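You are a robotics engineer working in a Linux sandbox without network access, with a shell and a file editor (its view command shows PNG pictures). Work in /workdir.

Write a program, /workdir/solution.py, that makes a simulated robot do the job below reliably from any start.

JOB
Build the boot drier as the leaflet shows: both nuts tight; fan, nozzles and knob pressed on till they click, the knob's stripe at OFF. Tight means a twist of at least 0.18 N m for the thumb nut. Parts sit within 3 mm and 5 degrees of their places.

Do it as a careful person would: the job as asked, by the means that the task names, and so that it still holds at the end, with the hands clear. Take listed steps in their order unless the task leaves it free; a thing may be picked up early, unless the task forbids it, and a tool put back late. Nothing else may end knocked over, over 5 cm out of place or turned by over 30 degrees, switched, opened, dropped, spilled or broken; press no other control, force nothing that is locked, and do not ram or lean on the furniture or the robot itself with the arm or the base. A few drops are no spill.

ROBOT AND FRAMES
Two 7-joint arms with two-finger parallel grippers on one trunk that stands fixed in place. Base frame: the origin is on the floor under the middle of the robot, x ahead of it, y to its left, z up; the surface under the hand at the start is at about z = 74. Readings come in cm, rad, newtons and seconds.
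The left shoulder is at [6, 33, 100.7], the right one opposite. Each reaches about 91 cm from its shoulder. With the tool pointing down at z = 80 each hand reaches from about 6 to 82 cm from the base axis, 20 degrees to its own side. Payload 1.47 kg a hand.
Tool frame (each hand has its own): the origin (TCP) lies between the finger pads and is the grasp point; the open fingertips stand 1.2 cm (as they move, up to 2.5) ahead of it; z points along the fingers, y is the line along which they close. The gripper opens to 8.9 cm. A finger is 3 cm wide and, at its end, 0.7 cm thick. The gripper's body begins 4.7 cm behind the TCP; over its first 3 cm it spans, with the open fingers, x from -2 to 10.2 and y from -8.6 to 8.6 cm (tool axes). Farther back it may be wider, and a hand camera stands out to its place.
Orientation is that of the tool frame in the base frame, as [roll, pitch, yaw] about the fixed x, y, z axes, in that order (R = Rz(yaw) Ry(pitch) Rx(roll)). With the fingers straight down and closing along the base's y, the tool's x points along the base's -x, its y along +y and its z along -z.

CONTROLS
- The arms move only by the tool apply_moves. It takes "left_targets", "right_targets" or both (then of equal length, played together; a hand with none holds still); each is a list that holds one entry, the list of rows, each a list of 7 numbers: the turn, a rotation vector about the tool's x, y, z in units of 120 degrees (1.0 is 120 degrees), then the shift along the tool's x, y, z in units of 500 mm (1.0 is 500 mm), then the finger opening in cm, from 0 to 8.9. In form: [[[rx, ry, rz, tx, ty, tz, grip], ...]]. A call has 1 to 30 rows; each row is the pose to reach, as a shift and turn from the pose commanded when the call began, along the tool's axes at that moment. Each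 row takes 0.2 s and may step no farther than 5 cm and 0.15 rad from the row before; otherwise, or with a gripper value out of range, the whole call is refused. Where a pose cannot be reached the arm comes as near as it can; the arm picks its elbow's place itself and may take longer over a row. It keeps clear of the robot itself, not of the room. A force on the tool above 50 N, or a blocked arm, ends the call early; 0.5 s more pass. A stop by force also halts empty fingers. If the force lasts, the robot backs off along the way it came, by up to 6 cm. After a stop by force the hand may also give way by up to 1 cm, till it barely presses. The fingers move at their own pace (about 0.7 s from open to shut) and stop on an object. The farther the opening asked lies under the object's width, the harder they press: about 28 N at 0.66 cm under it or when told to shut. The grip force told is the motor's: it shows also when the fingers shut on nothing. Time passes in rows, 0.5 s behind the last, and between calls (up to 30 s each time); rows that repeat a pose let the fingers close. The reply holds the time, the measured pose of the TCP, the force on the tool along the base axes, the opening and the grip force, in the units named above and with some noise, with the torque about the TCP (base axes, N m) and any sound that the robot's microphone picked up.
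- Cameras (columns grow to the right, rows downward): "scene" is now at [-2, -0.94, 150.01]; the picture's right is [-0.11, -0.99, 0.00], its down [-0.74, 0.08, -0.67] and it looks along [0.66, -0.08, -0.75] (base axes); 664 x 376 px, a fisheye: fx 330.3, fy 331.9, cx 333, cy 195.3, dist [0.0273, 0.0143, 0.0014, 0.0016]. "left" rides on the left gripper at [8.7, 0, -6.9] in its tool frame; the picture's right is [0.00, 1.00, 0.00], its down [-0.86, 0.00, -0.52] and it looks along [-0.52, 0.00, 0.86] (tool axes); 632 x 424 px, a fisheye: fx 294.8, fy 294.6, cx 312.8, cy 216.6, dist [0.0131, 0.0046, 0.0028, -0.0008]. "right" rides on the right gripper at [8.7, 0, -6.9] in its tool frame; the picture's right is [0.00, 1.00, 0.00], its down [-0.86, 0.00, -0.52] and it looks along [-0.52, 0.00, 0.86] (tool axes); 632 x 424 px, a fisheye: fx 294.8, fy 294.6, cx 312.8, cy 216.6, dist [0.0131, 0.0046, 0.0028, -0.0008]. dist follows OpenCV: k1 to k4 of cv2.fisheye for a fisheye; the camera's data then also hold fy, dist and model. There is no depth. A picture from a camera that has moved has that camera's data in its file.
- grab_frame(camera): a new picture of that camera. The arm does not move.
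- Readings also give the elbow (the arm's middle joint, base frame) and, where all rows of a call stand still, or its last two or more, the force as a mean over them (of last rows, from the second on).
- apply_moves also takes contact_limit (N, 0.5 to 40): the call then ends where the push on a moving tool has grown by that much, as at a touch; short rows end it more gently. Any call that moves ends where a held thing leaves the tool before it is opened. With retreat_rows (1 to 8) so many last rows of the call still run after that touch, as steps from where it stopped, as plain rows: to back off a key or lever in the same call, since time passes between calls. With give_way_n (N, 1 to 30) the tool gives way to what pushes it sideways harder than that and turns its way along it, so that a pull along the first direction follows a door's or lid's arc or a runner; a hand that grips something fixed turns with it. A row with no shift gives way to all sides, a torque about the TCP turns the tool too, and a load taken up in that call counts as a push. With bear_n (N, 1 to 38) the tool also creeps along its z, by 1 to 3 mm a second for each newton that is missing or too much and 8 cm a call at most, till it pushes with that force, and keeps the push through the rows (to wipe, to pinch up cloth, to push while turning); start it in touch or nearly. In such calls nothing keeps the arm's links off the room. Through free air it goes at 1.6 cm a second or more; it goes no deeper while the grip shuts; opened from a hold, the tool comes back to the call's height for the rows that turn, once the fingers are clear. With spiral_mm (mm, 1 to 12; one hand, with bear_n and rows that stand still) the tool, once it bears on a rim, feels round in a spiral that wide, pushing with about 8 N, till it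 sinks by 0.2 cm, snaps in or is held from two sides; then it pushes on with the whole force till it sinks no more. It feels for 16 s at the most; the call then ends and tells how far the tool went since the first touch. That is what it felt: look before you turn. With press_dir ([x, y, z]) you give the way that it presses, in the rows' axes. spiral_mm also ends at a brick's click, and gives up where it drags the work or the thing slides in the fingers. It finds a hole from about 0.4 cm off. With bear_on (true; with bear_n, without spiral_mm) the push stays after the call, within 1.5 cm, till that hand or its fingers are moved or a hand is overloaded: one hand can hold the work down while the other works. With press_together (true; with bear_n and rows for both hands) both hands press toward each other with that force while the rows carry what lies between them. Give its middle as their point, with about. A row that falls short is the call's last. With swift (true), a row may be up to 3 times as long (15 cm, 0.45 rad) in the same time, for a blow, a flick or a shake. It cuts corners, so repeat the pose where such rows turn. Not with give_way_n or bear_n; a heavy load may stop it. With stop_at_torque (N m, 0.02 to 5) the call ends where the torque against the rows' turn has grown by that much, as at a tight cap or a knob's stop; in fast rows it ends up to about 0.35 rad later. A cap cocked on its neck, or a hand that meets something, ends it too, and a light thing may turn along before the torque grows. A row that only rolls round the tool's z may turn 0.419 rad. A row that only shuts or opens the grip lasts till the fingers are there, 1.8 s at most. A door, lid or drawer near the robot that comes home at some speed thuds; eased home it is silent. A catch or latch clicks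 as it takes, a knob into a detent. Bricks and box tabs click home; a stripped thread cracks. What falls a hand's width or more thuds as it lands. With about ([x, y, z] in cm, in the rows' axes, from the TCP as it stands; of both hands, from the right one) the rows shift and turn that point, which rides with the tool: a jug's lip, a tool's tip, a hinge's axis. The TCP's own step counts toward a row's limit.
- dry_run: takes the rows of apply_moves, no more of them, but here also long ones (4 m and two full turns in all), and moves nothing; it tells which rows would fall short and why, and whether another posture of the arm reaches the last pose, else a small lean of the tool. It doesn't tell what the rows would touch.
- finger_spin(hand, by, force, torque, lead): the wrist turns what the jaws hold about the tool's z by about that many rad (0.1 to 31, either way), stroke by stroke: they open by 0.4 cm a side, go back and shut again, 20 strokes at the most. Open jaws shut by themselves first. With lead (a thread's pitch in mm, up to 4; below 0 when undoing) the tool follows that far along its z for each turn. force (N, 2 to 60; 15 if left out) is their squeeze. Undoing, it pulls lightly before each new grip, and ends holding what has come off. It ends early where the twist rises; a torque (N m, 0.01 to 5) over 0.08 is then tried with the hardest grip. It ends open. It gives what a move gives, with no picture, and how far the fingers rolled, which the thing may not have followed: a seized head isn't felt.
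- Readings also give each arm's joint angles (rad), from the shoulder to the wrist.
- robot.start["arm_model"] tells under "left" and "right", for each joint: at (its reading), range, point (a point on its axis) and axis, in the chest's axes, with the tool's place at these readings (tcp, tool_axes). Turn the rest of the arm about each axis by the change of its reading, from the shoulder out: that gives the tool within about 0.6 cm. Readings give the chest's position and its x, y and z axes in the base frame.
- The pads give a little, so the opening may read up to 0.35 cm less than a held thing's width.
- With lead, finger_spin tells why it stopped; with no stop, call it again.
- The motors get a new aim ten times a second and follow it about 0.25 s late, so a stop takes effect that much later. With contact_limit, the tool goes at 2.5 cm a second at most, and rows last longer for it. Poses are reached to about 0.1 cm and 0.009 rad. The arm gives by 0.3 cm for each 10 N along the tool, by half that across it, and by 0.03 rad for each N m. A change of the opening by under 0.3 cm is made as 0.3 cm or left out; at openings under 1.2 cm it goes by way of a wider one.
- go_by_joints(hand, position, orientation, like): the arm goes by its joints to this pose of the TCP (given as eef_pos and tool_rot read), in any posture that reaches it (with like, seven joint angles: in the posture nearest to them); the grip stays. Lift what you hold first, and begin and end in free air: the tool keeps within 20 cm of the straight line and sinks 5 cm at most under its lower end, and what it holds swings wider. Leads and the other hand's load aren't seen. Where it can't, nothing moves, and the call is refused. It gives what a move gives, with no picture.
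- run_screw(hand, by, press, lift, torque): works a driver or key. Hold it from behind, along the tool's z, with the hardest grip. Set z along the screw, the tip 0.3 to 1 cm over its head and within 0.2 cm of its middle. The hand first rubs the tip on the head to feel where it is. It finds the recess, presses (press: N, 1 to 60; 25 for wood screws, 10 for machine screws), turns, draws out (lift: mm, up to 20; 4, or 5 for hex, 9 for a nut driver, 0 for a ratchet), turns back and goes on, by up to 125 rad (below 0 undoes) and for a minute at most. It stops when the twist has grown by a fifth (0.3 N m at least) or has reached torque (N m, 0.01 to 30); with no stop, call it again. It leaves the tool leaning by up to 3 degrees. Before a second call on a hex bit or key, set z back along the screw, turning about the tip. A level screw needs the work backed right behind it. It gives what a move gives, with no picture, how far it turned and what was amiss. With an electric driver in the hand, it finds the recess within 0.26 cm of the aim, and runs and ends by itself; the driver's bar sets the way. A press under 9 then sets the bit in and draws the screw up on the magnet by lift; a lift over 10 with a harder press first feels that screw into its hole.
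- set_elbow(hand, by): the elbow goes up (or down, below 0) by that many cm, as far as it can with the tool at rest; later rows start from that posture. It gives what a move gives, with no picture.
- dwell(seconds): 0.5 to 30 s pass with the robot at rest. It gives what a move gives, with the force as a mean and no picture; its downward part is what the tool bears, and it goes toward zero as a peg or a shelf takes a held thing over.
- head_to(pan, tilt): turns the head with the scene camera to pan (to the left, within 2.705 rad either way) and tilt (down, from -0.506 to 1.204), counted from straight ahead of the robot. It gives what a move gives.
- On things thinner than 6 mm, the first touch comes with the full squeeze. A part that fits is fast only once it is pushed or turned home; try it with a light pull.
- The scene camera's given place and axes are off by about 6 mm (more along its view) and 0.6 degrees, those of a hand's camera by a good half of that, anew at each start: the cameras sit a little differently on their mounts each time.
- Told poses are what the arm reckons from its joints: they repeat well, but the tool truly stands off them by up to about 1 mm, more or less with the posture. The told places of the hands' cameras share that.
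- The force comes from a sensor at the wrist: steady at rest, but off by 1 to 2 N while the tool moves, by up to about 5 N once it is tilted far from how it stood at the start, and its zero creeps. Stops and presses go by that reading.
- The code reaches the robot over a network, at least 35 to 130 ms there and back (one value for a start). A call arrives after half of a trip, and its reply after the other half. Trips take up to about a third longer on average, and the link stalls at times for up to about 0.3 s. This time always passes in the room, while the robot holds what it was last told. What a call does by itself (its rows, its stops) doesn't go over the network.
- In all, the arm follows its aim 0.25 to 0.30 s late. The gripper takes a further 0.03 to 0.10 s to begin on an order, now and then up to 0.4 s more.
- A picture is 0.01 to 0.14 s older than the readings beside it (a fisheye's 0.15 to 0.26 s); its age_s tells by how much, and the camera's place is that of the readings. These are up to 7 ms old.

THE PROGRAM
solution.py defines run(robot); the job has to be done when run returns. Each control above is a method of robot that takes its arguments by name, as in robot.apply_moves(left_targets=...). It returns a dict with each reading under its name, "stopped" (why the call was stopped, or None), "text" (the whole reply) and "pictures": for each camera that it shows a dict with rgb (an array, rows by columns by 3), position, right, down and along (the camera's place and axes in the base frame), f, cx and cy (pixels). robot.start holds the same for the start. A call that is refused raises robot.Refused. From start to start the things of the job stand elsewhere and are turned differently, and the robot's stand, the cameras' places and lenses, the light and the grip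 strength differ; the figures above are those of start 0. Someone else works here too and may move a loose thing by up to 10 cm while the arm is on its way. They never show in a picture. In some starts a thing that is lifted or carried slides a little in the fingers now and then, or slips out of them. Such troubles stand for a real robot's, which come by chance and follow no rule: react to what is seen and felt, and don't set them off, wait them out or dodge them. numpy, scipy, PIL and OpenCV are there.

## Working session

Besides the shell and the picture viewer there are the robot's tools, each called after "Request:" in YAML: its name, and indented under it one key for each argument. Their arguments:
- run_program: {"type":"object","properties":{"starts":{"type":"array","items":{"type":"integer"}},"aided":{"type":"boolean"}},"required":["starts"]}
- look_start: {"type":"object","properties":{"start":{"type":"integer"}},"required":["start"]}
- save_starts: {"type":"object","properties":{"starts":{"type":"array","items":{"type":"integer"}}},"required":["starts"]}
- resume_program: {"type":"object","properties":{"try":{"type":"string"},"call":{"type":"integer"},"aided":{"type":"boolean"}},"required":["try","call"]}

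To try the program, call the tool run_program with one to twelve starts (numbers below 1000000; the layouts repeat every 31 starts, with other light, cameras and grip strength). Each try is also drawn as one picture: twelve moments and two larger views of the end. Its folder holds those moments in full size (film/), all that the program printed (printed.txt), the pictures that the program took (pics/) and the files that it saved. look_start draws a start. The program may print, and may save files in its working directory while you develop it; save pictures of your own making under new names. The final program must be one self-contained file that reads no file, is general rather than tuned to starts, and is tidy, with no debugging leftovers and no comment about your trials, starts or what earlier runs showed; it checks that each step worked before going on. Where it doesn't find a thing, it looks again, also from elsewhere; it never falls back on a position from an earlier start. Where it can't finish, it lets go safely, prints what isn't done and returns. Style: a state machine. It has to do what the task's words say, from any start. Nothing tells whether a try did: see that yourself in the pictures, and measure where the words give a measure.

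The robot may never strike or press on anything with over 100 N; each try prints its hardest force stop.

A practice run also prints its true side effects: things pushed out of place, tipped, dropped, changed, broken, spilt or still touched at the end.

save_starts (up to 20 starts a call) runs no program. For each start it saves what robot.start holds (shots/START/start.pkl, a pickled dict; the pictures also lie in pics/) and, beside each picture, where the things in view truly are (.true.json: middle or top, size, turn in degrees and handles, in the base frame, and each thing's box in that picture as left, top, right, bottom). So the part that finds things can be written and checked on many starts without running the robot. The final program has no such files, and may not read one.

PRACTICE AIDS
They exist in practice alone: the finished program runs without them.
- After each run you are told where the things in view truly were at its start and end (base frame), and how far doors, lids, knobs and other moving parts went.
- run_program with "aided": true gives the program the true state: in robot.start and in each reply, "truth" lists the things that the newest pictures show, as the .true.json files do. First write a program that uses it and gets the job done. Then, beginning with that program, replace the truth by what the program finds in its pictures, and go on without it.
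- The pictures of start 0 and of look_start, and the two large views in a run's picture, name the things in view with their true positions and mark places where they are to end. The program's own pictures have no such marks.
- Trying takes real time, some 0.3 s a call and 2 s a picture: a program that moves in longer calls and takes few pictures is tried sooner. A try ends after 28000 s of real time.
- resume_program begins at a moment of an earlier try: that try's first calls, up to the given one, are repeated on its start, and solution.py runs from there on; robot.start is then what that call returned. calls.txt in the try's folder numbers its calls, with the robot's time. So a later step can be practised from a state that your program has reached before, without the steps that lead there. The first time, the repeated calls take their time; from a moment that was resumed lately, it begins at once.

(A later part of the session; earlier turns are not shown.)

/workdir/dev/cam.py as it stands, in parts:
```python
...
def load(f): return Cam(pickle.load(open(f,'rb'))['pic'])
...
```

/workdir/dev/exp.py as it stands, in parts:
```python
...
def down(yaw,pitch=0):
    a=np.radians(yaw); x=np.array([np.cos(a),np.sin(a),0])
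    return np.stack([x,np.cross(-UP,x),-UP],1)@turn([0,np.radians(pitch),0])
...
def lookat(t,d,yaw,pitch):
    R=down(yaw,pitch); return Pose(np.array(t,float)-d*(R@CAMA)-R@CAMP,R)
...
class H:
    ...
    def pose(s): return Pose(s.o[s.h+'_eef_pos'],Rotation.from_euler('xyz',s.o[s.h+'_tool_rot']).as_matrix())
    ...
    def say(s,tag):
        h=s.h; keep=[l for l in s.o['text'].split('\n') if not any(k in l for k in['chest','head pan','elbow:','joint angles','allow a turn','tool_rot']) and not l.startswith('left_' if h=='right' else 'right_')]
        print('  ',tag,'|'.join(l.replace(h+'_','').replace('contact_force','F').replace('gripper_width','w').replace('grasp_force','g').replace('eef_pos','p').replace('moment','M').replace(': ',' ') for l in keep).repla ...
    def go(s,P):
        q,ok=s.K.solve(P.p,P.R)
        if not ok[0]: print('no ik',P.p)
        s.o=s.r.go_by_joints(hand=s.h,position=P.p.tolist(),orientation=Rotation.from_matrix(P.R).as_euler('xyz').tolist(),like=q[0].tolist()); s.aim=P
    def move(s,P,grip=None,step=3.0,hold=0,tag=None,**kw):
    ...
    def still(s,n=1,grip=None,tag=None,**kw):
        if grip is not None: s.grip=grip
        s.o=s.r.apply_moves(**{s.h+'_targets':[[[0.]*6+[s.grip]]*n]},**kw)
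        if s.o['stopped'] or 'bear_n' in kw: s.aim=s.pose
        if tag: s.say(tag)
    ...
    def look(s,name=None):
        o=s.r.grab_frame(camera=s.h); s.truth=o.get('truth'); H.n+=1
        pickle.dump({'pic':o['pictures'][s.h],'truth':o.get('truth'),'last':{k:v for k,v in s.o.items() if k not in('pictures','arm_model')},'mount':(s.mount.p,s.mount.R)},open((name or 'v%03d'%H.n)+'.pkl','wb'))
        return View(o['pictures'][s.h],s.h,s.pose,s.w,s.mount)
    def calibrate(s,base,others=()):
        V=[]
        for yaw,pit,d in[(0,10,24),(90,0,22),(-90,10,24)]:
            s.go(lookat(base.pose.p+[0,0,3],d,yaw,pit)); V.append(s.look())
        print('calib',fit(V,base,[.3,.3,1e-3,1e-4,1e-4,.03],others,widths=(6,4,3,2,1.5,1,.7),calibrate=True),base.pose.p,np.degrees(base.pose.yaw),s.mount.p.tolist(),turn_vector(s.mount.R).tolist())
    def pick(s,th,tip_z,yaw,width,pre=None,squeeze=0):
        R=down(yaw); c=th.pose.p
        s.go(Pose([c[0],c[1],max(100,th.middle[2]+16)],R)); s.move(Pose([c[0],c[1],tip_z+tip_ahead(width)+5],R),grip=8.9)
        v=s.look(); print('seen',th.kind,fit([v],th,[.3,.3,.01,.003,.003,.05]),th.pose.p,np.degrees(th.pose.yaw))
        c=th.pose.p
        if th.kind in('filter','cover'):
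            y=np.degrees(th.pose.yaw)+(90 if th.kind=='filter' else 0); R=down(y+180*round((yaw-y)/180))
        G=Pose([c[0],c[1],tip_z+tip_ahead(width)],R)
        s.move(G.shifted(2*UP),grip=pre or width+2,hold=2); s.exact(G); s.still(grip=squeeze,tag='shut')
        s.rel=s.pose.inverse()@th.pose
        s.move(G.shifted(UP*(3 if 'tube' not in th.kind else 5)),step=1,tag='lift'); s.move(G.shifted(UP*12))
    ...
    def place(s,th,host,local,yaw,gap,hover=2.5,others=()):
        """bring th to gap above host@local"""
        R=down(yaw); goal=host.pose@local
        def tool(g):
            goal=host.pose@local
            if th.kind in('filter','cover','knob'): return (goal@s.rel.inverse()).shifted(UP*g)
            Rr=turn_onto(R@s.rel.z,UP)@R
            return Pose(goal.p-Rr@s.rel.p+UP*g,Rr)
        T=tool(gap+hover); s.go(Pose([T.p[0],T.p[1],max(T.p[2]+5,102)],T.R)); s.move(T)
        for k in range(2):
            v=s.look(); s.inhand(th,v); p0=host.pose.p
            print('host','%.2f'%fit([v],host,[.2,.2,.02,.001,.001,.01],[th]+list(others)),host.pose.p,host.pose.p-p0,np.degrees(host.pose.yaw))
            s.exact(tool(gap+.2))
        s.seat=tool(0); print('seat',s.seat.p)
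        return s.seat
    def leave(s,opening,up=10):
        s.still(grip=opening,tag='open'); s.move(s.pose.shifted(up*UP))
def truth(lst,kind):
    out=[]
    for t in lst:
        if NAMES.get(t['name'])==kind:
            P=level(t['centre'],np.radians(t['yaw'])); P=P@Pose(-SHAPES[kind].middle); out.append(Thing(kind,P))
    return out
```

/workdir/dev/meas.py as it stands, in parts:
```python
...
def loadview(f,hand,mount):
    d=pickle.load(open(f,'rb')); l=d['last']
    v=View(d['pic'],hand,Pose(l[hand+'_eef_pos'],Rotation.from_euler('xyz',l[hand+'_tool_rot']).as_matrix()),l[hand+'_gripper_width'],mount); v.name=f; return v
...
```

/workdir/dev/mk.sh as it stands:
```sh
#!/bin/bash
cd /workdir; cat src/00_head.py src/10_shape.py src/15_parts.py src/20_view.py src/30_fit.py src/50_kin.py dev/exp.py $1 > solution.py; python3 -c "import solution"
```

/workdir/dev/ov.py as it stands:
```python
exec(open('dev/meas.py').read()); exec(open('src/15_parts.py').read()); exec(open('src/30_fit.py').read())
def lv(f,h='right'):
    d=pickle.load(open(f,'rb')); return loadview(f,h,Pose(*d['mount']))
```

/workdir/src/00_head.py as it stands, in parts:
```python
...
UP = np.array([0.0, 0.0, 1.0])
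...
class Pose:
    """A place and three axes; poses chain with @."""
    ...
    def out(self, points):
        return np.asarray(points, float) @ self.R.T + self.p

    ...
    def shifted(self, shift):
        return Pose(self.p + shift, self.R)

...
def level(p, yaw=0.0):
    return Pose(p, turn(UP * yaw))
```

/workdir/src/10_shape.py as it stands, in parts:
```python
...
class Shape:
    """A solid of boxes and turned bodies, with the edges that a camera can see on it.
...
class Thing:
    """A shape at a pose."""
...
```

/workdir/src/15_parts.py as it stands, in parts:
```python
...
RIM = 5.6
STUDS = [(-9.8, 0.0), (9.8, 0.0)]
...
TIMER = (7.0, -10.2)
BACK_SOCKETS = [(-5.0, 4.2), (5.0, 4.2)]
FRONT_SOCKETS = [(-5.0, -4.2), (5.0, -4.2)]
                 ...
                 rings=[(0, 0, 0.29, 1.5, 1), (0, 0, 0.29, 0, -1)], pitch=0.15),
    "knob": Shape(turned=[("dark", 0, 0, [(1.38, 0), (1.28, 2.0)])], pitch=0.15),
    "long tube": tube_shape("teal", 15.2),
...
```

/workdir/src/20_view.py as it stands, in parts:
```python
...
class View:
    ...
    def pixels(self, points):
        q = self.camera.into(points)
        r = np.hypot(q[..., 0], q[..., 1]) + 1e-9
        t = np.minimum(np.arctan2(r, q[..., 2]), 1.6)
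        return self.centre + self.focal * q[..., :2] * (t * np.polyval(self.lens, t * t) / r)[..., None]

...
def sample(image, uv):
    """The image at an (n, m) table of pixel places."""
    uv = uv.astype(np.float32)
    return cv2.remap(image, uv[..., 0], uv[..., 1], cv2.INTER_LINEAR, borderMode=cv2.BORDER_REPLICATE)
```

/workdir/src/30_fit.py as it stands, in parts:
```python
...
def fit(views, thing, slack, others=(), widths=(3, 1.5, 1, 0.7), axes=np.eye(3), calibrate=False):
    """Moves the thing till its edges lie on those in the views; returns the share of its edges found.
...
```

View /workdir/pics/t.png

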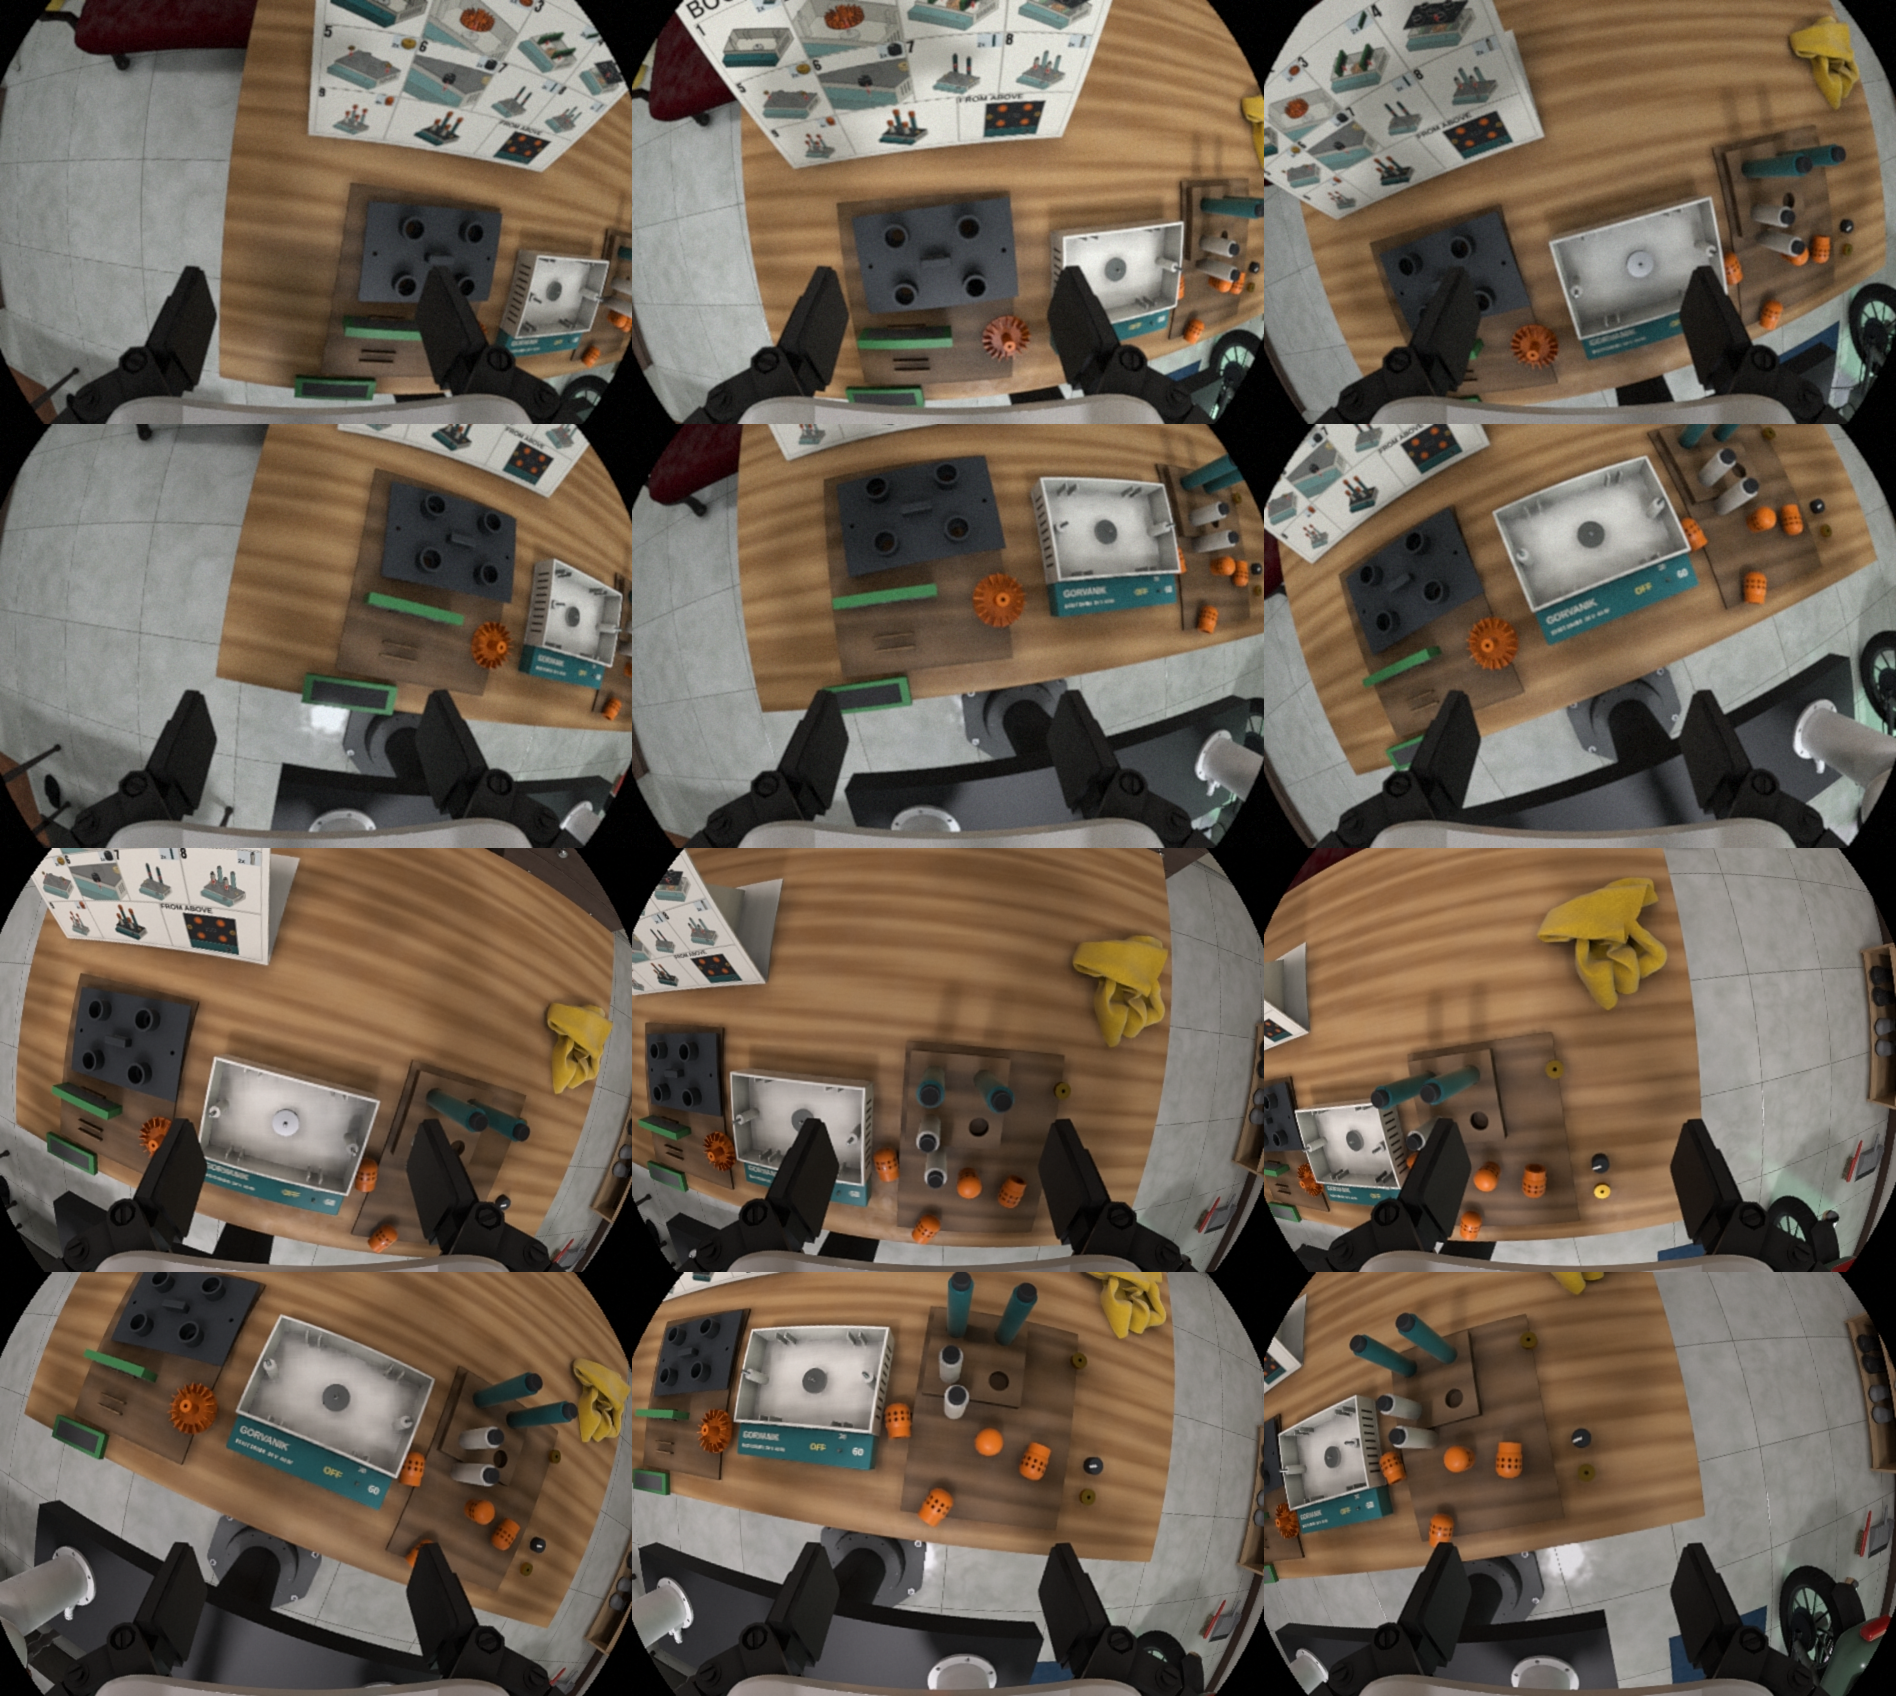

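```bash
cd /workdir; cat > dev/t1.py <<'EOF'
exec(open('dev/ov.py').read())
M={h:Pose(*m) for h,m in pickle.load(open('dev/m0.pkl','rb')).items()}
def ortho(v,pose,hx,hy,ppc=60,gam=.7):
    x,y=np.meshgrid(np.arange(-hx,hx,1/ppc),np.arange(hy,-hy,-1/ppc))
    im=sample(v.rgb,v.pixels(pose.out(np.stack([x,y,0*x],-1))))[...,::-1]; im=(255*(im/255.)**gam).astype(np.uint8)
    for k in range(-int(hx),int(hx)+1): cv2.line(im,(int((k+hx)*ppc),0),(int((k+hx)*ppc),8),(0,255,255))
    for k in range(-int(hy),int(hy)+1): cv2.line(im,(0,int((k+hy)*ppc)),(8,int((k+hy)*ppc)),(0,255,255))
    return im
ims=[]
for i in (3,4,6):
    v=loadview(f'runs/004_start0/q{i}.pkl','right',M['right']); k=Thing('knob',level([49.5,-39,74.9],np.radians(-125)))
    print(fit([v],k,[.2,.2,.01,.001,.001,.001]),k.pose.p)
    ims.append(ortho(v,k.pose.shifted(2*UP),2,2,80))
v=lv('runs/007_start11/v003.pkl'); b=level([54.18,2.24,74],np.radians(-89.5))
ims2=ortho(v,b@Pose([4,-10,3.85]),8,3,60)
cv2.imwrite('pics/t.png',np.vstack([np.hstack(ims),ims2]))
EOF
python3 dev/t1.py
```

```text
0.7484811364403895 [ 49.446 -39.126  74.901]
0.7085283626691996 [ 49.498 -39.245  74.901]
0.6613943123752052 [ 49.633 -39.427  74.902]
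```

View /workdir/pics/t.png

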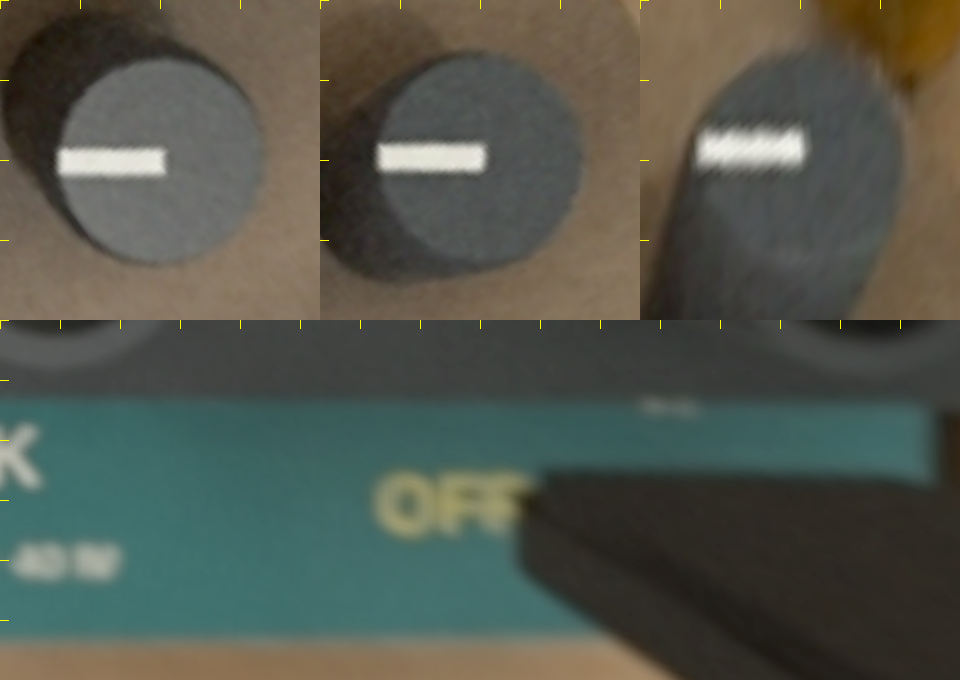

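```bash
cd /workdir; python3 - <<'EOF'
s=open('src/15_parts.py').read()
s=s.replace('''"knob": Shape(turned=[("dark", 0, 0, [(1.38, 0), (1.28, 2.0)])], pitch=0.15),''','''"knob": Shape([("mark", -0.61, 0, 0.67, 0.17, 1.9, 2.01)], [("dark", 0, 0, [(1.38, 0), (1.28, 2.0)])], pitch=0.15),''')
open('src/15_parts.py','w').write(s)
EOF
cat > dev/e4.py <<'EOF'
def show(R,word):
    R.look(); print([(t['centre'],t['yaw'],t['tilt']) for t in R.truth if word in t['name'] or 'base' in t['name']])
def drier():
    c=RIM
    return Shape([("white", 0, 0, 11.5, 7.5, 0, RIM), ("teal", 0, -10, 11.5, 2.5, 0, 3.85),("dark", 0, 0, 11.5, 7.5, c, c+0.45), ("mark", 0, 0, 2.1, 0.65, c+0.45, c+2.55)],
      [("mark", *at, [(1.78, c+0.45), (1.78, c+2.9)]) for at in BACK_SOCKETS + FRONT_SOCKETS]+[("mark", *TIMER, [(0.26, 3.85), (0.26, 4.9)])]+[("mark", *at, [(0.28, c+.45), (0.28, 7.6)]) for at in STUDS],
      [(*at, 1.41, c+2.9, 1) for at in BACK_SOCKETS + FRONT_SOCKETS],pitch=.3)
def run(robot):
    L,R=H(robot,'left'),H(robot,'right')
    R.go(lookat([55,-28,75],38,0,15)); R.look(); T=R.truth
    base=Thing('base',level([54.3,2.2,74],np.radians(-89.3)),drier())
    R.calibrate(base)
    nut=[n for n in truth(T,'nut') if n.pose.p[2]<76][0]
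    R.pick(nut,74+.55,0,2.5,pre=3.6)
    seat=R.place(nut,base,Pose([*STUDS[0],RIM+.45]),0,1.55,hover=1.5)
    R.move(seat.shifted(0.3*UP),contact_limit=2,step=.1,tag='touch')
    if R.pose.p[2]-seat.p[2]>1.1: R.still(2,bear_n=6,spiral_mm=3,tag='spiral')
    show(R,'nut')
    if R.pose.p[2]-seat.p[2]<1.1:
        t=time.time(); P=R.aim; z=0
        j7=R.o['right_joint angles'][6]; print([l for l in R.o['text'].split('\n') if 'allow' in l],j7)
        def roll(a,grip,dz=0,**kw):
            n=int(np.ceil(abs(a)/.41)); rows=[[0,0,a*k/n/np.radians(120),0,0,dz*k/n/50,grip] for k in range(1,n+1)]
            R.o=robot.apply_moves(right_targets=[rows],**kw); R.say('roll %.1f'%a); print('      j7',R.o['right_joint angles'][6])
        a=2.6-j7
        for k in range(8):
            R.still(grip=2.3); roll(a,2.3,dz=a/62.8,stop_at_torque=.1); stop=R.o['stopped']
            R.still(grip=3.3)
            if stop: break
            a=5.2; roll(-a,3.3)
        print('wall',time.time()-t); show(R,'nut')
        R.o=robot.finger_spin(hand='right',by=6,force=15,torque=0.25,lead=1.0); R.aim=R.pose; R.say('spin'); R.grip=R.w
    R.leave(4); show(R,'nut')
    knob=truth(T,'knob')[0]
    R.pick(knob,74.9+.9,np.degrees(knob.pose.yaw)+90,2.65,pre=4)
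    seat=R.place(knob,base,Pose([*TIMER,3.9]),0,1.2,hover=1.5)
    R.move(seat.shifted(-0.3*UP),contact_limit=3,step=.1,tag='touch')
    for f in(8,16,25): R.still(3,bear_n=f,tag='bear %d'%f)
    show(R,'knob')
    R.leave(4); show(R,'knob')
    placed=[]
    for kind,socks,ln in(('long tube',BACK_SOCKETS,15.2),('short tube',FRONT_SOCKETS,10.2)):
        for tube,at in zip(truth(T,kind),socks):
            R.pick(tube,74.9+ln-4.5,0 if kind=='long tube' or tube.pose.p[1]>-30 else -45,2.75,pre=4.5)
            seat=R.place(tube,base,Pose([*at,RIM+.45]),0 if kind=='long tube' else 180,2.5,hover=1.5,others=placed)
            R.move(seat.shifted(-0.3*UP),contact_limit=4,step=.2,tag='touch')
            if R.pose.p[2]-seat.p[2]>2: R.still(2,bear_n=10,spiral_mm=3,tag='spiral')
            for f in(10,20): R.still(3,bear_n=f,tag='bear %d'%f)
            R.leave(4.5); show(R,kind[:4]); tube.pose=base.pose@Pose([*at,RIM+.45]); placed.append(tube)
    R.go(Pose([50,-30,110],down(0)))
EOF
sed -i 's/s.go(Pose(\[c\[0\],c\[1\],max(100,th.middle\[2\]+16)\],R))/s.go(Pose([c[0],c[1],max(104,th.middle[2]+16)],R))/; s/max(T.p\[2\]+5,102)/max(T.p[2]+5,104)/' dev/exp.py; dev/mk.sh dev/e4.py
```

```text
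(no output)
```

Request:
resume_program:
  try: "007_start11"
  call: 136
  aided: true

```text
start 11: the program ran to its end; ended at 649 s after 167 calls; force stops 0; side effects: none; picture: runs/009_start11/film.png
truly, at the start (base frame, cm): boot drier base middle [52.0, 2.0, 77.8], turned -90.0 degrees; charcoal filter middle [47.5, 35.0, 77.1], turned 0.0 degrees; charcoal filter middle [38.1, 38.3, 77.1], turned -34.0 degrees; drier cover middle [60.0, 31.0, 77.1], turned -90.0 degrees; short air tube middle [57.0, -18.5, 80.0], turned -90.0 degrees; long air tube middle [64.0, -18.5, 82.5], turned -90.0 degrees; short air tube middle [62.6, -34.1, 80.0], turned 35.0 degrees; long air tube middle [64.0, -25.5, 82.5], turned -90.0 degrees; fan wheel middle [39.1, 21.2, 76.6], turned 25.0 degrees; thumb nut middle [58.4, -42.7, 74.7], turned 4.0 degrees; thumb nut middle [53.6, -42.2, 74.7], turned -89.0 degrees; air nozzle middle [50.2, -12.0, 75.8], turned 101.0 degrees; air nozzle middle [42.0, -15.6, 76.7], turned 41.0 degrees; air nozzle middle [48.0, -25.0, 77.3], turned -90.0 degrees; air nozzle middle [41.8, -23.0, 76.7], turned -52.0 degrees; timer knob middle [54.7, -33.1, 75.9], turned -95.0 degrees
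truly, at the end (base frame, cm): boot drier base middle [51.7, 2.1, 77.8], turned -89.0 degrees; charcoal filter middle [54.2, 8.3, 77.1], turned -89.0 degrees; drier cover middle [54.2, 2.2, 81.0], turned -90.0 degrees; short air tube middle [50.0, 7.2, 85.2], turned 90.0 degrees; long air tube middle [58.4, 7.3, 87.7], turned -90.0 degrees; short air tube middle [50.1, -2.8, 85.2], turned -100.0 degrees; long air tube middle [58.4, -2.7, 87.7], turned -90.0 degrees; thumb nut middle [54.4, -7.7, 80.8], turned -26.0 degrees; thumb nut middle [54.0, 11.9, 80.8], turned -113.0 degrees; air nozzle middle [50.2, -12.0, 75.8], turned 101.0 degrees; air nozzle middle [42.3, -15.4, 76.7], turned 24.0 degrees; air nozzle middle [48.0, -25.0, 77.3], turned -90.0 degrees; air nozzle middle [41.9, -23.2, 76.7], turned -49.0 degrees; timer knob middle [44.8, -4.5, 79.6], turned -79.0 degrees; tube board middle [52.5, -26.0, 75.3], turned -90.0 degrees; cover board middle [52.5, 31.0, 74.9], turned -90.0 degrees
.34]|F [0.4, 0.0, 0.1]|mean force [-0.16, -0.81, 5.66]|M [-0.05, 0.06, -0.02]|w 2.79|g 27.6|the right tool went since the first touch [-0.2, -0.09, -2.36]|stopped in row 2 (right hand) it sank and bears again, or is held from two sides; the commanded pose is now the measured one
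   bear 10 time 604.7|p [50.11, 7.27, 88.3]|F [-2.8, -3.5, 11.7]|mean force [-1.79, -2.53, 8.14]|M [-0.19, 0.29, -0.02]|w 2.79|g 27.5
   bear 20 time 606.0|p [50.12, 7.29, 88.3]|F [-6.0, -6.5, 20.4]|mean force [-4.69, -5.43, 17.15]|M [-0.34, 0.34, -0.04]|w 2.79|g 27.8
   open time 607.4|p [50.17, 7.28, 88.24]|F [0.2, 0.1, -0.3]|mean force [0.14, -0.11, -0.22]|M [-0.01, 0.04, -0.02]|w 4.43|g 0.1
[([51.7, 2.1, 77.8], -89.0, 0), ([50.0, 7.2, 85.2], 90.0, 0), ([62.6, -34.1, 80.0], 35.0, 0)]
seen short tube 0.6665128665374236 [ 62.57 -34.04  74.9 ] 34.99331644655005
   exact [-0.01  0.04  0.01] [ 0.06 -0.06 -0.03]
   shut time 619.1|p [62.56, -34.0, 83.09]|F [0.2, -0.2, -0.4]|mean force [0.24, -0.12, -0.42]|M [0.02, 0.05, 0.0]|w 2.75|g 28.3
   lift time 620.7|p [62.59, -34.01, 88.1]|F [0.1, -0.1, -0.8]|M [0.01, 0.02, -0.01]|w 2.75|g 28.1
inhand short tube 0.71 [ 0.34 -0.    8.2 ] moved [ 0.31 -0.03  0.01] [ 0.04  1.02 -0.  ]
host 0.56 [54.23  2.24 74.05] [0.1  0.02 0.03] -89.55924574729863
   exact [0.02 0.06 0.03] [ 0.07 -0.01 -0.03]
inhand short tube 0.71 [ 0.36 -0.02  8.19] moved [ 0.02 -0.02 -0.01] [ 0.05  0.04 -0.  ]
host 0.57 [54.19  2.25 74.07] [-0.04  0.01  0.02] -89.49498344943478
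   exact [0.04 0.02 0.04] [ 0.03  0.02 -0.09]
seat [50.24 -2.75 88.32]
   touch time 631.9|p [50.29, -2.73, 90.7]|F [0.1, -0.2, -0.5]|M [0.01, 0.0, 0.0]|w 2.75|g 27.7|stopped in row 4 (right hand) TOUCH
   spiral time 639.9|p [50.12, -2.74, 88.28]|F [0.2, 0.0, -0.2]|mean force [-0.52, -1.27, 5.79]|M [-0.02, 0.08, 0.0]|w 2.75|g 27.9|the right tool went since the first touch [-0.19, -0.02, -2.37]|stopped in row 2 (right hand) it sank and bears again, or is held from two sides; the commanded pose is now the measured one
   bear 10 time 641.1|p [50.19, -2.71, 88.29]|F [-3.5, -3.1, 11.3]|mean force [-2.48, -2.33, 8.42]|M [-0.13, 0.3, -0.01]|w 2.75|g 27.8
   bear 20 time 642.4|p [50.2, -2.7, 88.28]|F [-6.4, -5.4, 19.1]|mean force [-6.09, -5.02, 17.37]|M [-0.21, 0.36, 0.0]|w 2.75|g 28.1
   open time 643.8|p [50.29, -2.68, 88.25]|F [0.3, 0.1, -0.2]|mean force [0.12, -0.07, -0.14]|M [-0.02, 0.04, -0.01]|w 4.51|g 0.1
[([51.7, 2.1, 77.8], -89.0, 0), ([50.0, 7.2, 85.2], 90.0, 0), ([50.1, -2.8, 85.2], -100.0, 0)]
```

```bash
cd /workdir; cat runs/009_start11/printed.txt | grep -v exact | sed 's/the commanded pose is now the measured one//; s/(right hand)//' | cut -c1-230 | head -110
```

```text
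calib 0.6308202472195067 [54.19  2.28 74.  ] -89.86944497779383 [-0.43561835970014606, -0.004033568880593513, 0.11287910913163543] [-0.007249250973921315, 0.012176789167362917, 0.002446202454834332]
seen nut 0.6704550772213127 [ 53.49 -42.24  73.95] -88.99979515321745
   shut time 390.8|p [53.43, -42.26, 77.05]|F [0.3, -0.1, -0.1]|mean force [0.29, -0.06, -0.1]|M [0.04, 0.05, 0.0]|w 2.6|g 27.4
   lift time 392.1|p [53.47, -42.21, 80.0]|F [0.3, -0.1, -1.1]|M [0.02, 0.05, 0.0]|w 2.6|g 27.9
inhand nut 0.82 [ 0.06 -0.02  3.04] moved [-0.    0.01 -0.06] [-0.   -2.47 -0.  ]
host 0.62 [54.16  2.22 74.09] [-0.03 -0.05  0.09] -89.72833356616718
inhand nut 0.82 [ 0.04 -0.01  3.02] moved [-0.02  0.02 -0.02] [ 0.   -0.68  0.  ]
host 0.63 [54.14  2.25 74.05] [-0.03  0.02 -0.03] -89.76602820568327
seat [53.89 12.06 83.1 ]
   touch time 402.0|p [53.9, 12.04, 84.61]|F [-0.4, -0.1, 0.0]|M [0.01, 0.01, -0.01]|w 2.6|g 27.5|stopped in row 5  TOUCH
   spiral time 405.1|p [53.84, 11.98, 83.74]|F [0.1, 0.5, 0.2]|mean force [-1.79, -1.21, 3.42]|M [-0.01, 0.06, -0.01]|w 2.6|g 28.1|the right tool went since the first touch [-0.04, -0.06, -0.86]|stopped in row 2  it sank and bears
[([51.8, 2.1, 77.8], -89.0, 0), ([54.4, -7.7, 80.8], -27.0, 0), ([54.1, 11.9, 81.4], -89.0, 0)]
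["right joints allow a turn about the tool's z of: [2.618, -4.189]"] 0.787
   roll 1.8 time 408.7|p [54.0, 12.15, 83.77]|F [5.2, 4.9, -3.1]|M [0.13, 0.02, 0.02]|w 2.65|g 17.5
      j7 2.452
   roll -5.2 time 413.4|p [53.88, 12.04, 83.71]|F [0.1, -0.1, 0.0]|M [0.01, 0.01, -0.01]|w 3.32|g 0.1
      j7 -2.339
   roll 5.2 time 418.5|p [53.97, 11.99, 83.62]|F [2.8, 1.7, -0.3]|M [0.02, 0.05, -0.03]|w 2.52|g 16.6
      j7 2.466
   roll -5.2 time 422.8|p [53.9, 12.04, 83.63]|F [0.0, 0.1, -0.4]|M [-0.01, 0.0, -0.01]|w 3.32|g 0.0
      j7 -2.334
   roll 5.2 time 428.1|p [53.9, 11.87, 83.49]|F [0.7, -1.6, -0.4]|M [-0.09, 0.15, -0.02]|w 2.48|g 16.7
      j7 2.463
   roll -5.2 time 432.4|p [53.87, 11.95, 83.55]|F [0.0, 0.0, -0.7]|M [-0.01, 0.0, -0.02]|w 3.32|g 0.0
      j7 -2.332
   roll 5.2 time 436.9|p [53.94, 11.96, 83.45]|F [0.7, -1.9, -0.1]|M [-0.02, 0.05, 0.01]|w 2.48|g 16.9
      j7 2.47
   roll -5.2 time 441.2|p [53.87, 11.95, 83.49]|F [-0.1, 0.1, -0.7]|M [0.0, -0.02, -0.01]|w 3.32|g 0.1
      j7 -2.33
   roll 5.2 time 446.7|p [53.95, 11.99, 83.37]|F [3.5, 2.3, -0.4]|M [-0.01, 0.05, 0.01]|w 2.48|g 16.8
      j7 2.466
   roll -5.2 time 451.1|p [53.9, 11.97, 83.42]|F [0.4, 0.1, -0.6]|M [-0.01, 0.06, -0.01]|w 3.32|g 0.1
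      j7 -2.332
   roll 5.2 time 456.4|p [53.93, 11.98, 83.31]|F [3.3, 1.7, -0.4]|M [-0.01, 0.05, 0.02]|w 2.48|g 16.2
      j7 2.47
   roll -5.2 time 460.7|p [53.94, 11.93, 83.29]|F [0.2, 0.1, -0.5]|M [-0.03, 0.02, 0.0]|w 3.32|g 0.0
      j7 -2.323
   roll 5.2 time 465.2|p [53.96, 11.98, 83.2]|F [0.7, -0.3, -0.2]|M [0.07, 0.04, 0.01]|w 2.48|g 16.8
      j7 2.468
   roll -5.2 time 469.5|p [53.95, 11.97, 83.21]|F [0.4, -0.2, -0.9]|M [0.03, 0.07, -0.02]|w 3.32|g 0.1
      j7 -2.327
   roll 5.2 time 475.6|p [53.95, 11.99, 83.11]|F [3.5, 1.8, -0.5]|M [0.09, 0.23, 0.01]|w 2.48|g 16.4
      j7 2.468
   roll -5.2 time 479.9|p [53.95, 11.94, 83.19]|F [0.3, 0.0, -0.6]|M [-0.01, 0.03, -0.01]|w 3.32|g 0.0
      j7 -2.325
wall 158.62263703346252
[([51.7, 2.1, 77.8], -89.0, 0), ([54.4, -7.7, 80.8], -26.0, 0), ([54.0, 11.9, 80.9], -68.0, 0)]
   spin time 495.4|p [53.93, 11.95, 83.11]|F [0.4, -0.1, -0.2]|mean force [0.37, 0.0, -0.21]|M [0.02, 0.06, 0.0]|w 3.89|g 0.1|fingers rolled 1.169|strokes 2|stopped the twist at the wrist rose to the torque asked for
   open time 496.2|p [53.93, 11.95, 83.12]|F [0.4, -0.1, -0.3]|mean force [0.35, -0.05, -0.25]|M [0.01, 0.07, -0.01]|w 3.89|g 0.1
[([51.7, 2.1, 77.8], -89.0, 0), ([54.4, -7.7, 80.8], -26.0, 0), ([54.0, 11.9, 80.8], -113.0, 0)]
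seen knob 0.7360980209548338 [ 54.69 -33.06  74.89] -94.49505277689002
   shut time 506.9|p [54.66, -33.04, 78.26]|F [0.5, 0.0, -0.1]|mean force [0.41, -0.11, -0.15]|M [0.02, 0.09, -0.02]|w 2.79|g 27.9
   lift time 508.2|p [54.67, -33.06, 81.26]|F [0.2, -0.2, -0.5]|M [0.03, 0.03, -0.01]|w 2.79|g 27.5
inhand knob 0.73 [-0.04  0.01  3.48] moved [-0.07 -0.    0.12] [ 0.02  1.64 -0.01]
host 0.59 [54.17  2.21 74.04] [ 0.04 -0.04 -0.01] -89.76160743142519
inhand knob 0.74 [-0.07 -0.01  3.49] moved [-0.03 -0.02  0.01] [ 0.02  0.43 -0.01]
host 0.62 [54.19  2.23 74.03] [ 0.02  0.03 -0.01] -89.62205471694878
seat [44.23 -4.83 81.42]
   touch time 519.7|p [44.27, -4.77, 82.25]|F [0.6, -0.2, -0.3]|M [0.03, 0.1, -0.01]|w 2.79|g 27.9|stopped in row 10  TOUCH
   bear 8 time 521.0|p [44.26, -4.77, 82.24]|F [-1.4, -2.3, 9.3]|mean force [-0.82, -1.88, 7.29]|M [-0.08, 0.16, -0.02]|w 2.79|g 28.0
   bear 16 time 522.2|p [44.34, -4.69, 82.26]|F [-3.6, -4.0, 16.9]|mean force [-3.1, -3.6, 15.2]|M [-0.16, 0.23, -0.03]|w 2.79|g 28.1
   bear 25 time 523.5|p [44.39, -4.66, 82.23]|F [-6.0, -5.2, 26.1]|mean force [-5.46, -4.81, 23.51]|M [-0.26, 0.34, -0.04]|w 2.79|g 28.3
[([51.7, 2.1, 77.8], -89.0, 0), ([44.4, -4.7, 79.9], -90.0, 2)]
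   open time 525.2|p [44.38, -4.66, 82.22]|F [0.4, -0.3, -0.2]|mean force [0.43, -0.34, 0.09]|M [0.05, 0.07, -0.01]|w 3.97|g 0.1
[([51.7, 2.1, 77.8], -89.0, 0), ([44.8, -4.4, 79.6], -79.0, 33)]
seen long tube 0.5243150742868349 [ 63.85 -18.49  74.9 ] -89.99462887009174
   shut time 534.1|p [63.89, -18.52, 88.06]|F [0.0, -0.1, -0.3]|mean force [0.19, -0.2, -0.34]|M [0.0, 0.01, -0.01]|w 2.79|g 27.5
   lift time 535.7|p [63.86, -18.51, 93.12]|F [0.3, -0.3, -1.1]|M [0.05, 0.06, 0.0]|w 2.79|g 27.9
inhand long tube 0.60 [ 0.14 -0.02 13.24] moved [ 0.18 -0.    0.08] [ 0.1   0.63 -0.  ]
host 0.62 [54.08  2.24 74.02] [-0.12  0.01 -0.01] -89.81887459578323
inhand long tube 0.65 [ 0.11 -0.03 13.27] moved [-0.04 -0.01  0.03] [ 0.06 -0.03 -0.  ]
host 0.60 [54.08  2.25 74.03] [0.   0.01 0.  ] -89.76428961490721
seat [58.29  7.26 93.34]
   touch time 546.3|p [58.3, 7.29, 93.3]|F [-0.4, -0.5, 3.0]|M [-0.05, 0.08, -0.02]|w 2.79|g 27.6
   bear 10 time 547.6|p [58.31, 7.31, 93.3]|F [-1.6, -1.7, 8.8]|mean force [-1.29, -1.37, 7.0]|M [-0.16, 0.23, -0.03]|w 2.79|g 28.2
   bear 20 time 548.8|p [58.42, 7.37, 93.29]|F [-3.6, -3.6, 18.2]|mean force [-2.92, -3.03, 15.45]|M [-0.31, 0.27, -0.03]|w 2.79|g 28.4
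   open time 550.3|p [58.41, 7.37, 93.3]|F [0.4, 0.0, -0.4]|mean force [0.3, -0.15, -0.23]|M [0.0, 0.08, -0.01]|w 4.43|g 0.1
[([51.7, 2.1, 77.8], -89.0, 0), ([58.4, 7.3, 87.7], -90.0, 0), ([64.0, -25.5, 82.5], -90.0, 0)]
seen long tube 0.5681618686235369 [ 63.87 -25.47  74.9 ] -89.99968875052237
   shut time 559.0|p [63.88, -25.44, 88.07]|F [0.3, -0.1, -0.2]|mean force [0.37, -0.21, -0.26]|M [0.04, 0.06, -0.01]|w 2.79|g 27.9
   lift time 560.7|p [63.87, -25.46, 93.11]|F [0.3, -0.1, -1.0]|M [0.02, 0.04, -0.01]|w 2.79|g 28.0
inhand long tube 0.56 [ 0.16  0.05 13.27] moved [0.14 0.01 0.1 ] [-0.08  0.8   0.  ]
host 0.61 [54.08  2.2  74.01] [ 0.01 -0.05 -0.02] -89.83071517904631
inhand long tube 0.62 [ 0.17  0.06 13.31] moved [0.01 0.02 0.04] [-0.04  0.08  0.  ]
host 0.62 [54.15  2.21 74.02] [0.07 0.01 0.  ] -89.79064537568621
seat [58.43 -2.74 93.38]
   touch time 570.8|p [58.47, -2.72, 93.29]|F [-0.2, -0.3, 2.3]|M [-0.03, 0.09, -0.01]|w 2.79|g 27.8
   bear 10 time 572.1|p [58.46, -2.71, 93.28]|F [-1.9, -1.5, 9.3]|mean force [-1.65, -1.35, 7.34]|M [-0.16, 0.22, -0.01]|w 2.79|g 28.0
   bear 20 time 573.3|p [58.57, -2.66, 93.31]|F [-4.6, -3.5, 18.4]|mean force [-4.32, -3.08, 16.12]|M [-0.24, 0.31, -0.02]|w 2.79|g 27.9
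   open time 575.2|p [58.57, -2.68, 93.31]|F [0.4, 0.0, -0.6]|mean force [0.27, -0.13, -0.42]|M [0.0, 0.07, 0.0]|w 4.43|g 0.1
[([51.7, 2.1, 77.8], -89.0, 0), ([58.4, 7.3, 87.7], -90.0, 0), ([58.4, -2.7, 87.7], -90.0, 0)]
seen short tube 0.5356679022202284 [ 56.91 -18.5   74.9 ] -89.99988204821561
   shut time 583.8|p [56.92, -18.53, 83.12]|F [0.3, -0.2, -0.5]|mean force [0.19, -0.3, -0.36]|M [0.01, 0.05, 0.0]|w 2.79|g 27.7
   lift time 585.4|p [56.85, -18.52, 88.07]|F [0.4, -0.1, -0.7]|M [0.02, 0.06, -0.02]|w 2.79|g 28.1
inhand short tube 0.70 [ 0.37 -0.02  8.24] moved [ 0.39 -0.01  0.02] [ 0.1   1.03 -0.  ]
host 0.56 [54.23  2.22 74.04] [0.08 0.   0.03] -89.53435965253193
inhand short tube 0.70 [ 0.37 -0.03  8.2 ] moved [-0.   -0.01 -0.04] [ 0.05  0.13 -0.  ]
host 0.56 [54.13  2.22 74.02] [-0.1   0.   -0.02] -89.6039733735647
seat [50.11  7.23 88.27]
   touch time 595.8|p [50.19, 7.24, 90.68]|F [0.3, -0.1, 0.1]|M [0.01, 0.03, -0.02]|w 2.79|g 27.8|stopped in row 4  TOUCH
   spiral time 603.5|p [50.02, 7.21, 88.34]|F [0.4, 0.0, 0.1]|mean force [-0.16, -0.81, 5.66]|M [-0.05, 0.06, -0.02]|w 2.79|g 27.6|the right tool went since the first touch [-0.2, -0.09, -2.36]|stopped in row 2  it sank and bears 
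   bear 10 time 604.7|p [50.11, 7.27, 88.3]|F [-2.8, -3.5, 11.7]|mean force [-1.79, -2.53, 8.14]|M [-0.19, 0.29, -0.02]|w 2.79|g 27.5
   bear 20 time 606.0|p [50.12, 7.29, 88.3]|F [-6.0, -6.5, 20.4]|mean force [-4.69, -5.43, 17.15]|M [-0.34, 0.34, -0.04]|w 2.79|g 27.8
   open time 607.4|p [50.17, 7.28, 88.24]|F [0.2, 0.1, -0.3]|mean force [0.14, -0.11, -0.22]|M [-0.01, 0.04, -0.02]|w 4.43|g 0.1
[([51.7, 2.1, 77.8], -89.0, 0), ([50.0, 7.2, 85.2], 90.0, 0), ([62.6, -34.1, 80.0], 35.0, 0)]
seen short tube 0.6665128665374236 [ 62.57 -34.04  74.9 ] 34.99331644655005
   shut time 619.1|p [62.56, -34.0, 83.09]|F [0.2, -0.2, -0.4]|mean force [0.24, -0.12, -0.42]|M [0.02, 0.05, 0.0]|w 2.75|g 28.3
   lift time 620.7|p [62.59, -34.01, 88.1]|F [0.1, -0.1, -0.8]|M [0.01, 0.02, -0.01]|w 2.75|g 28.1
inhand short tube 0.71 [ 0.34 -0.    8.2 ] moved [ 0.31 -0.03  0.01] [ 0.04  1.02 -0.  ]
host 0.56 [54.23  2.24 74.05] [0.1  0.02 0.03] -89.55924574729863
```

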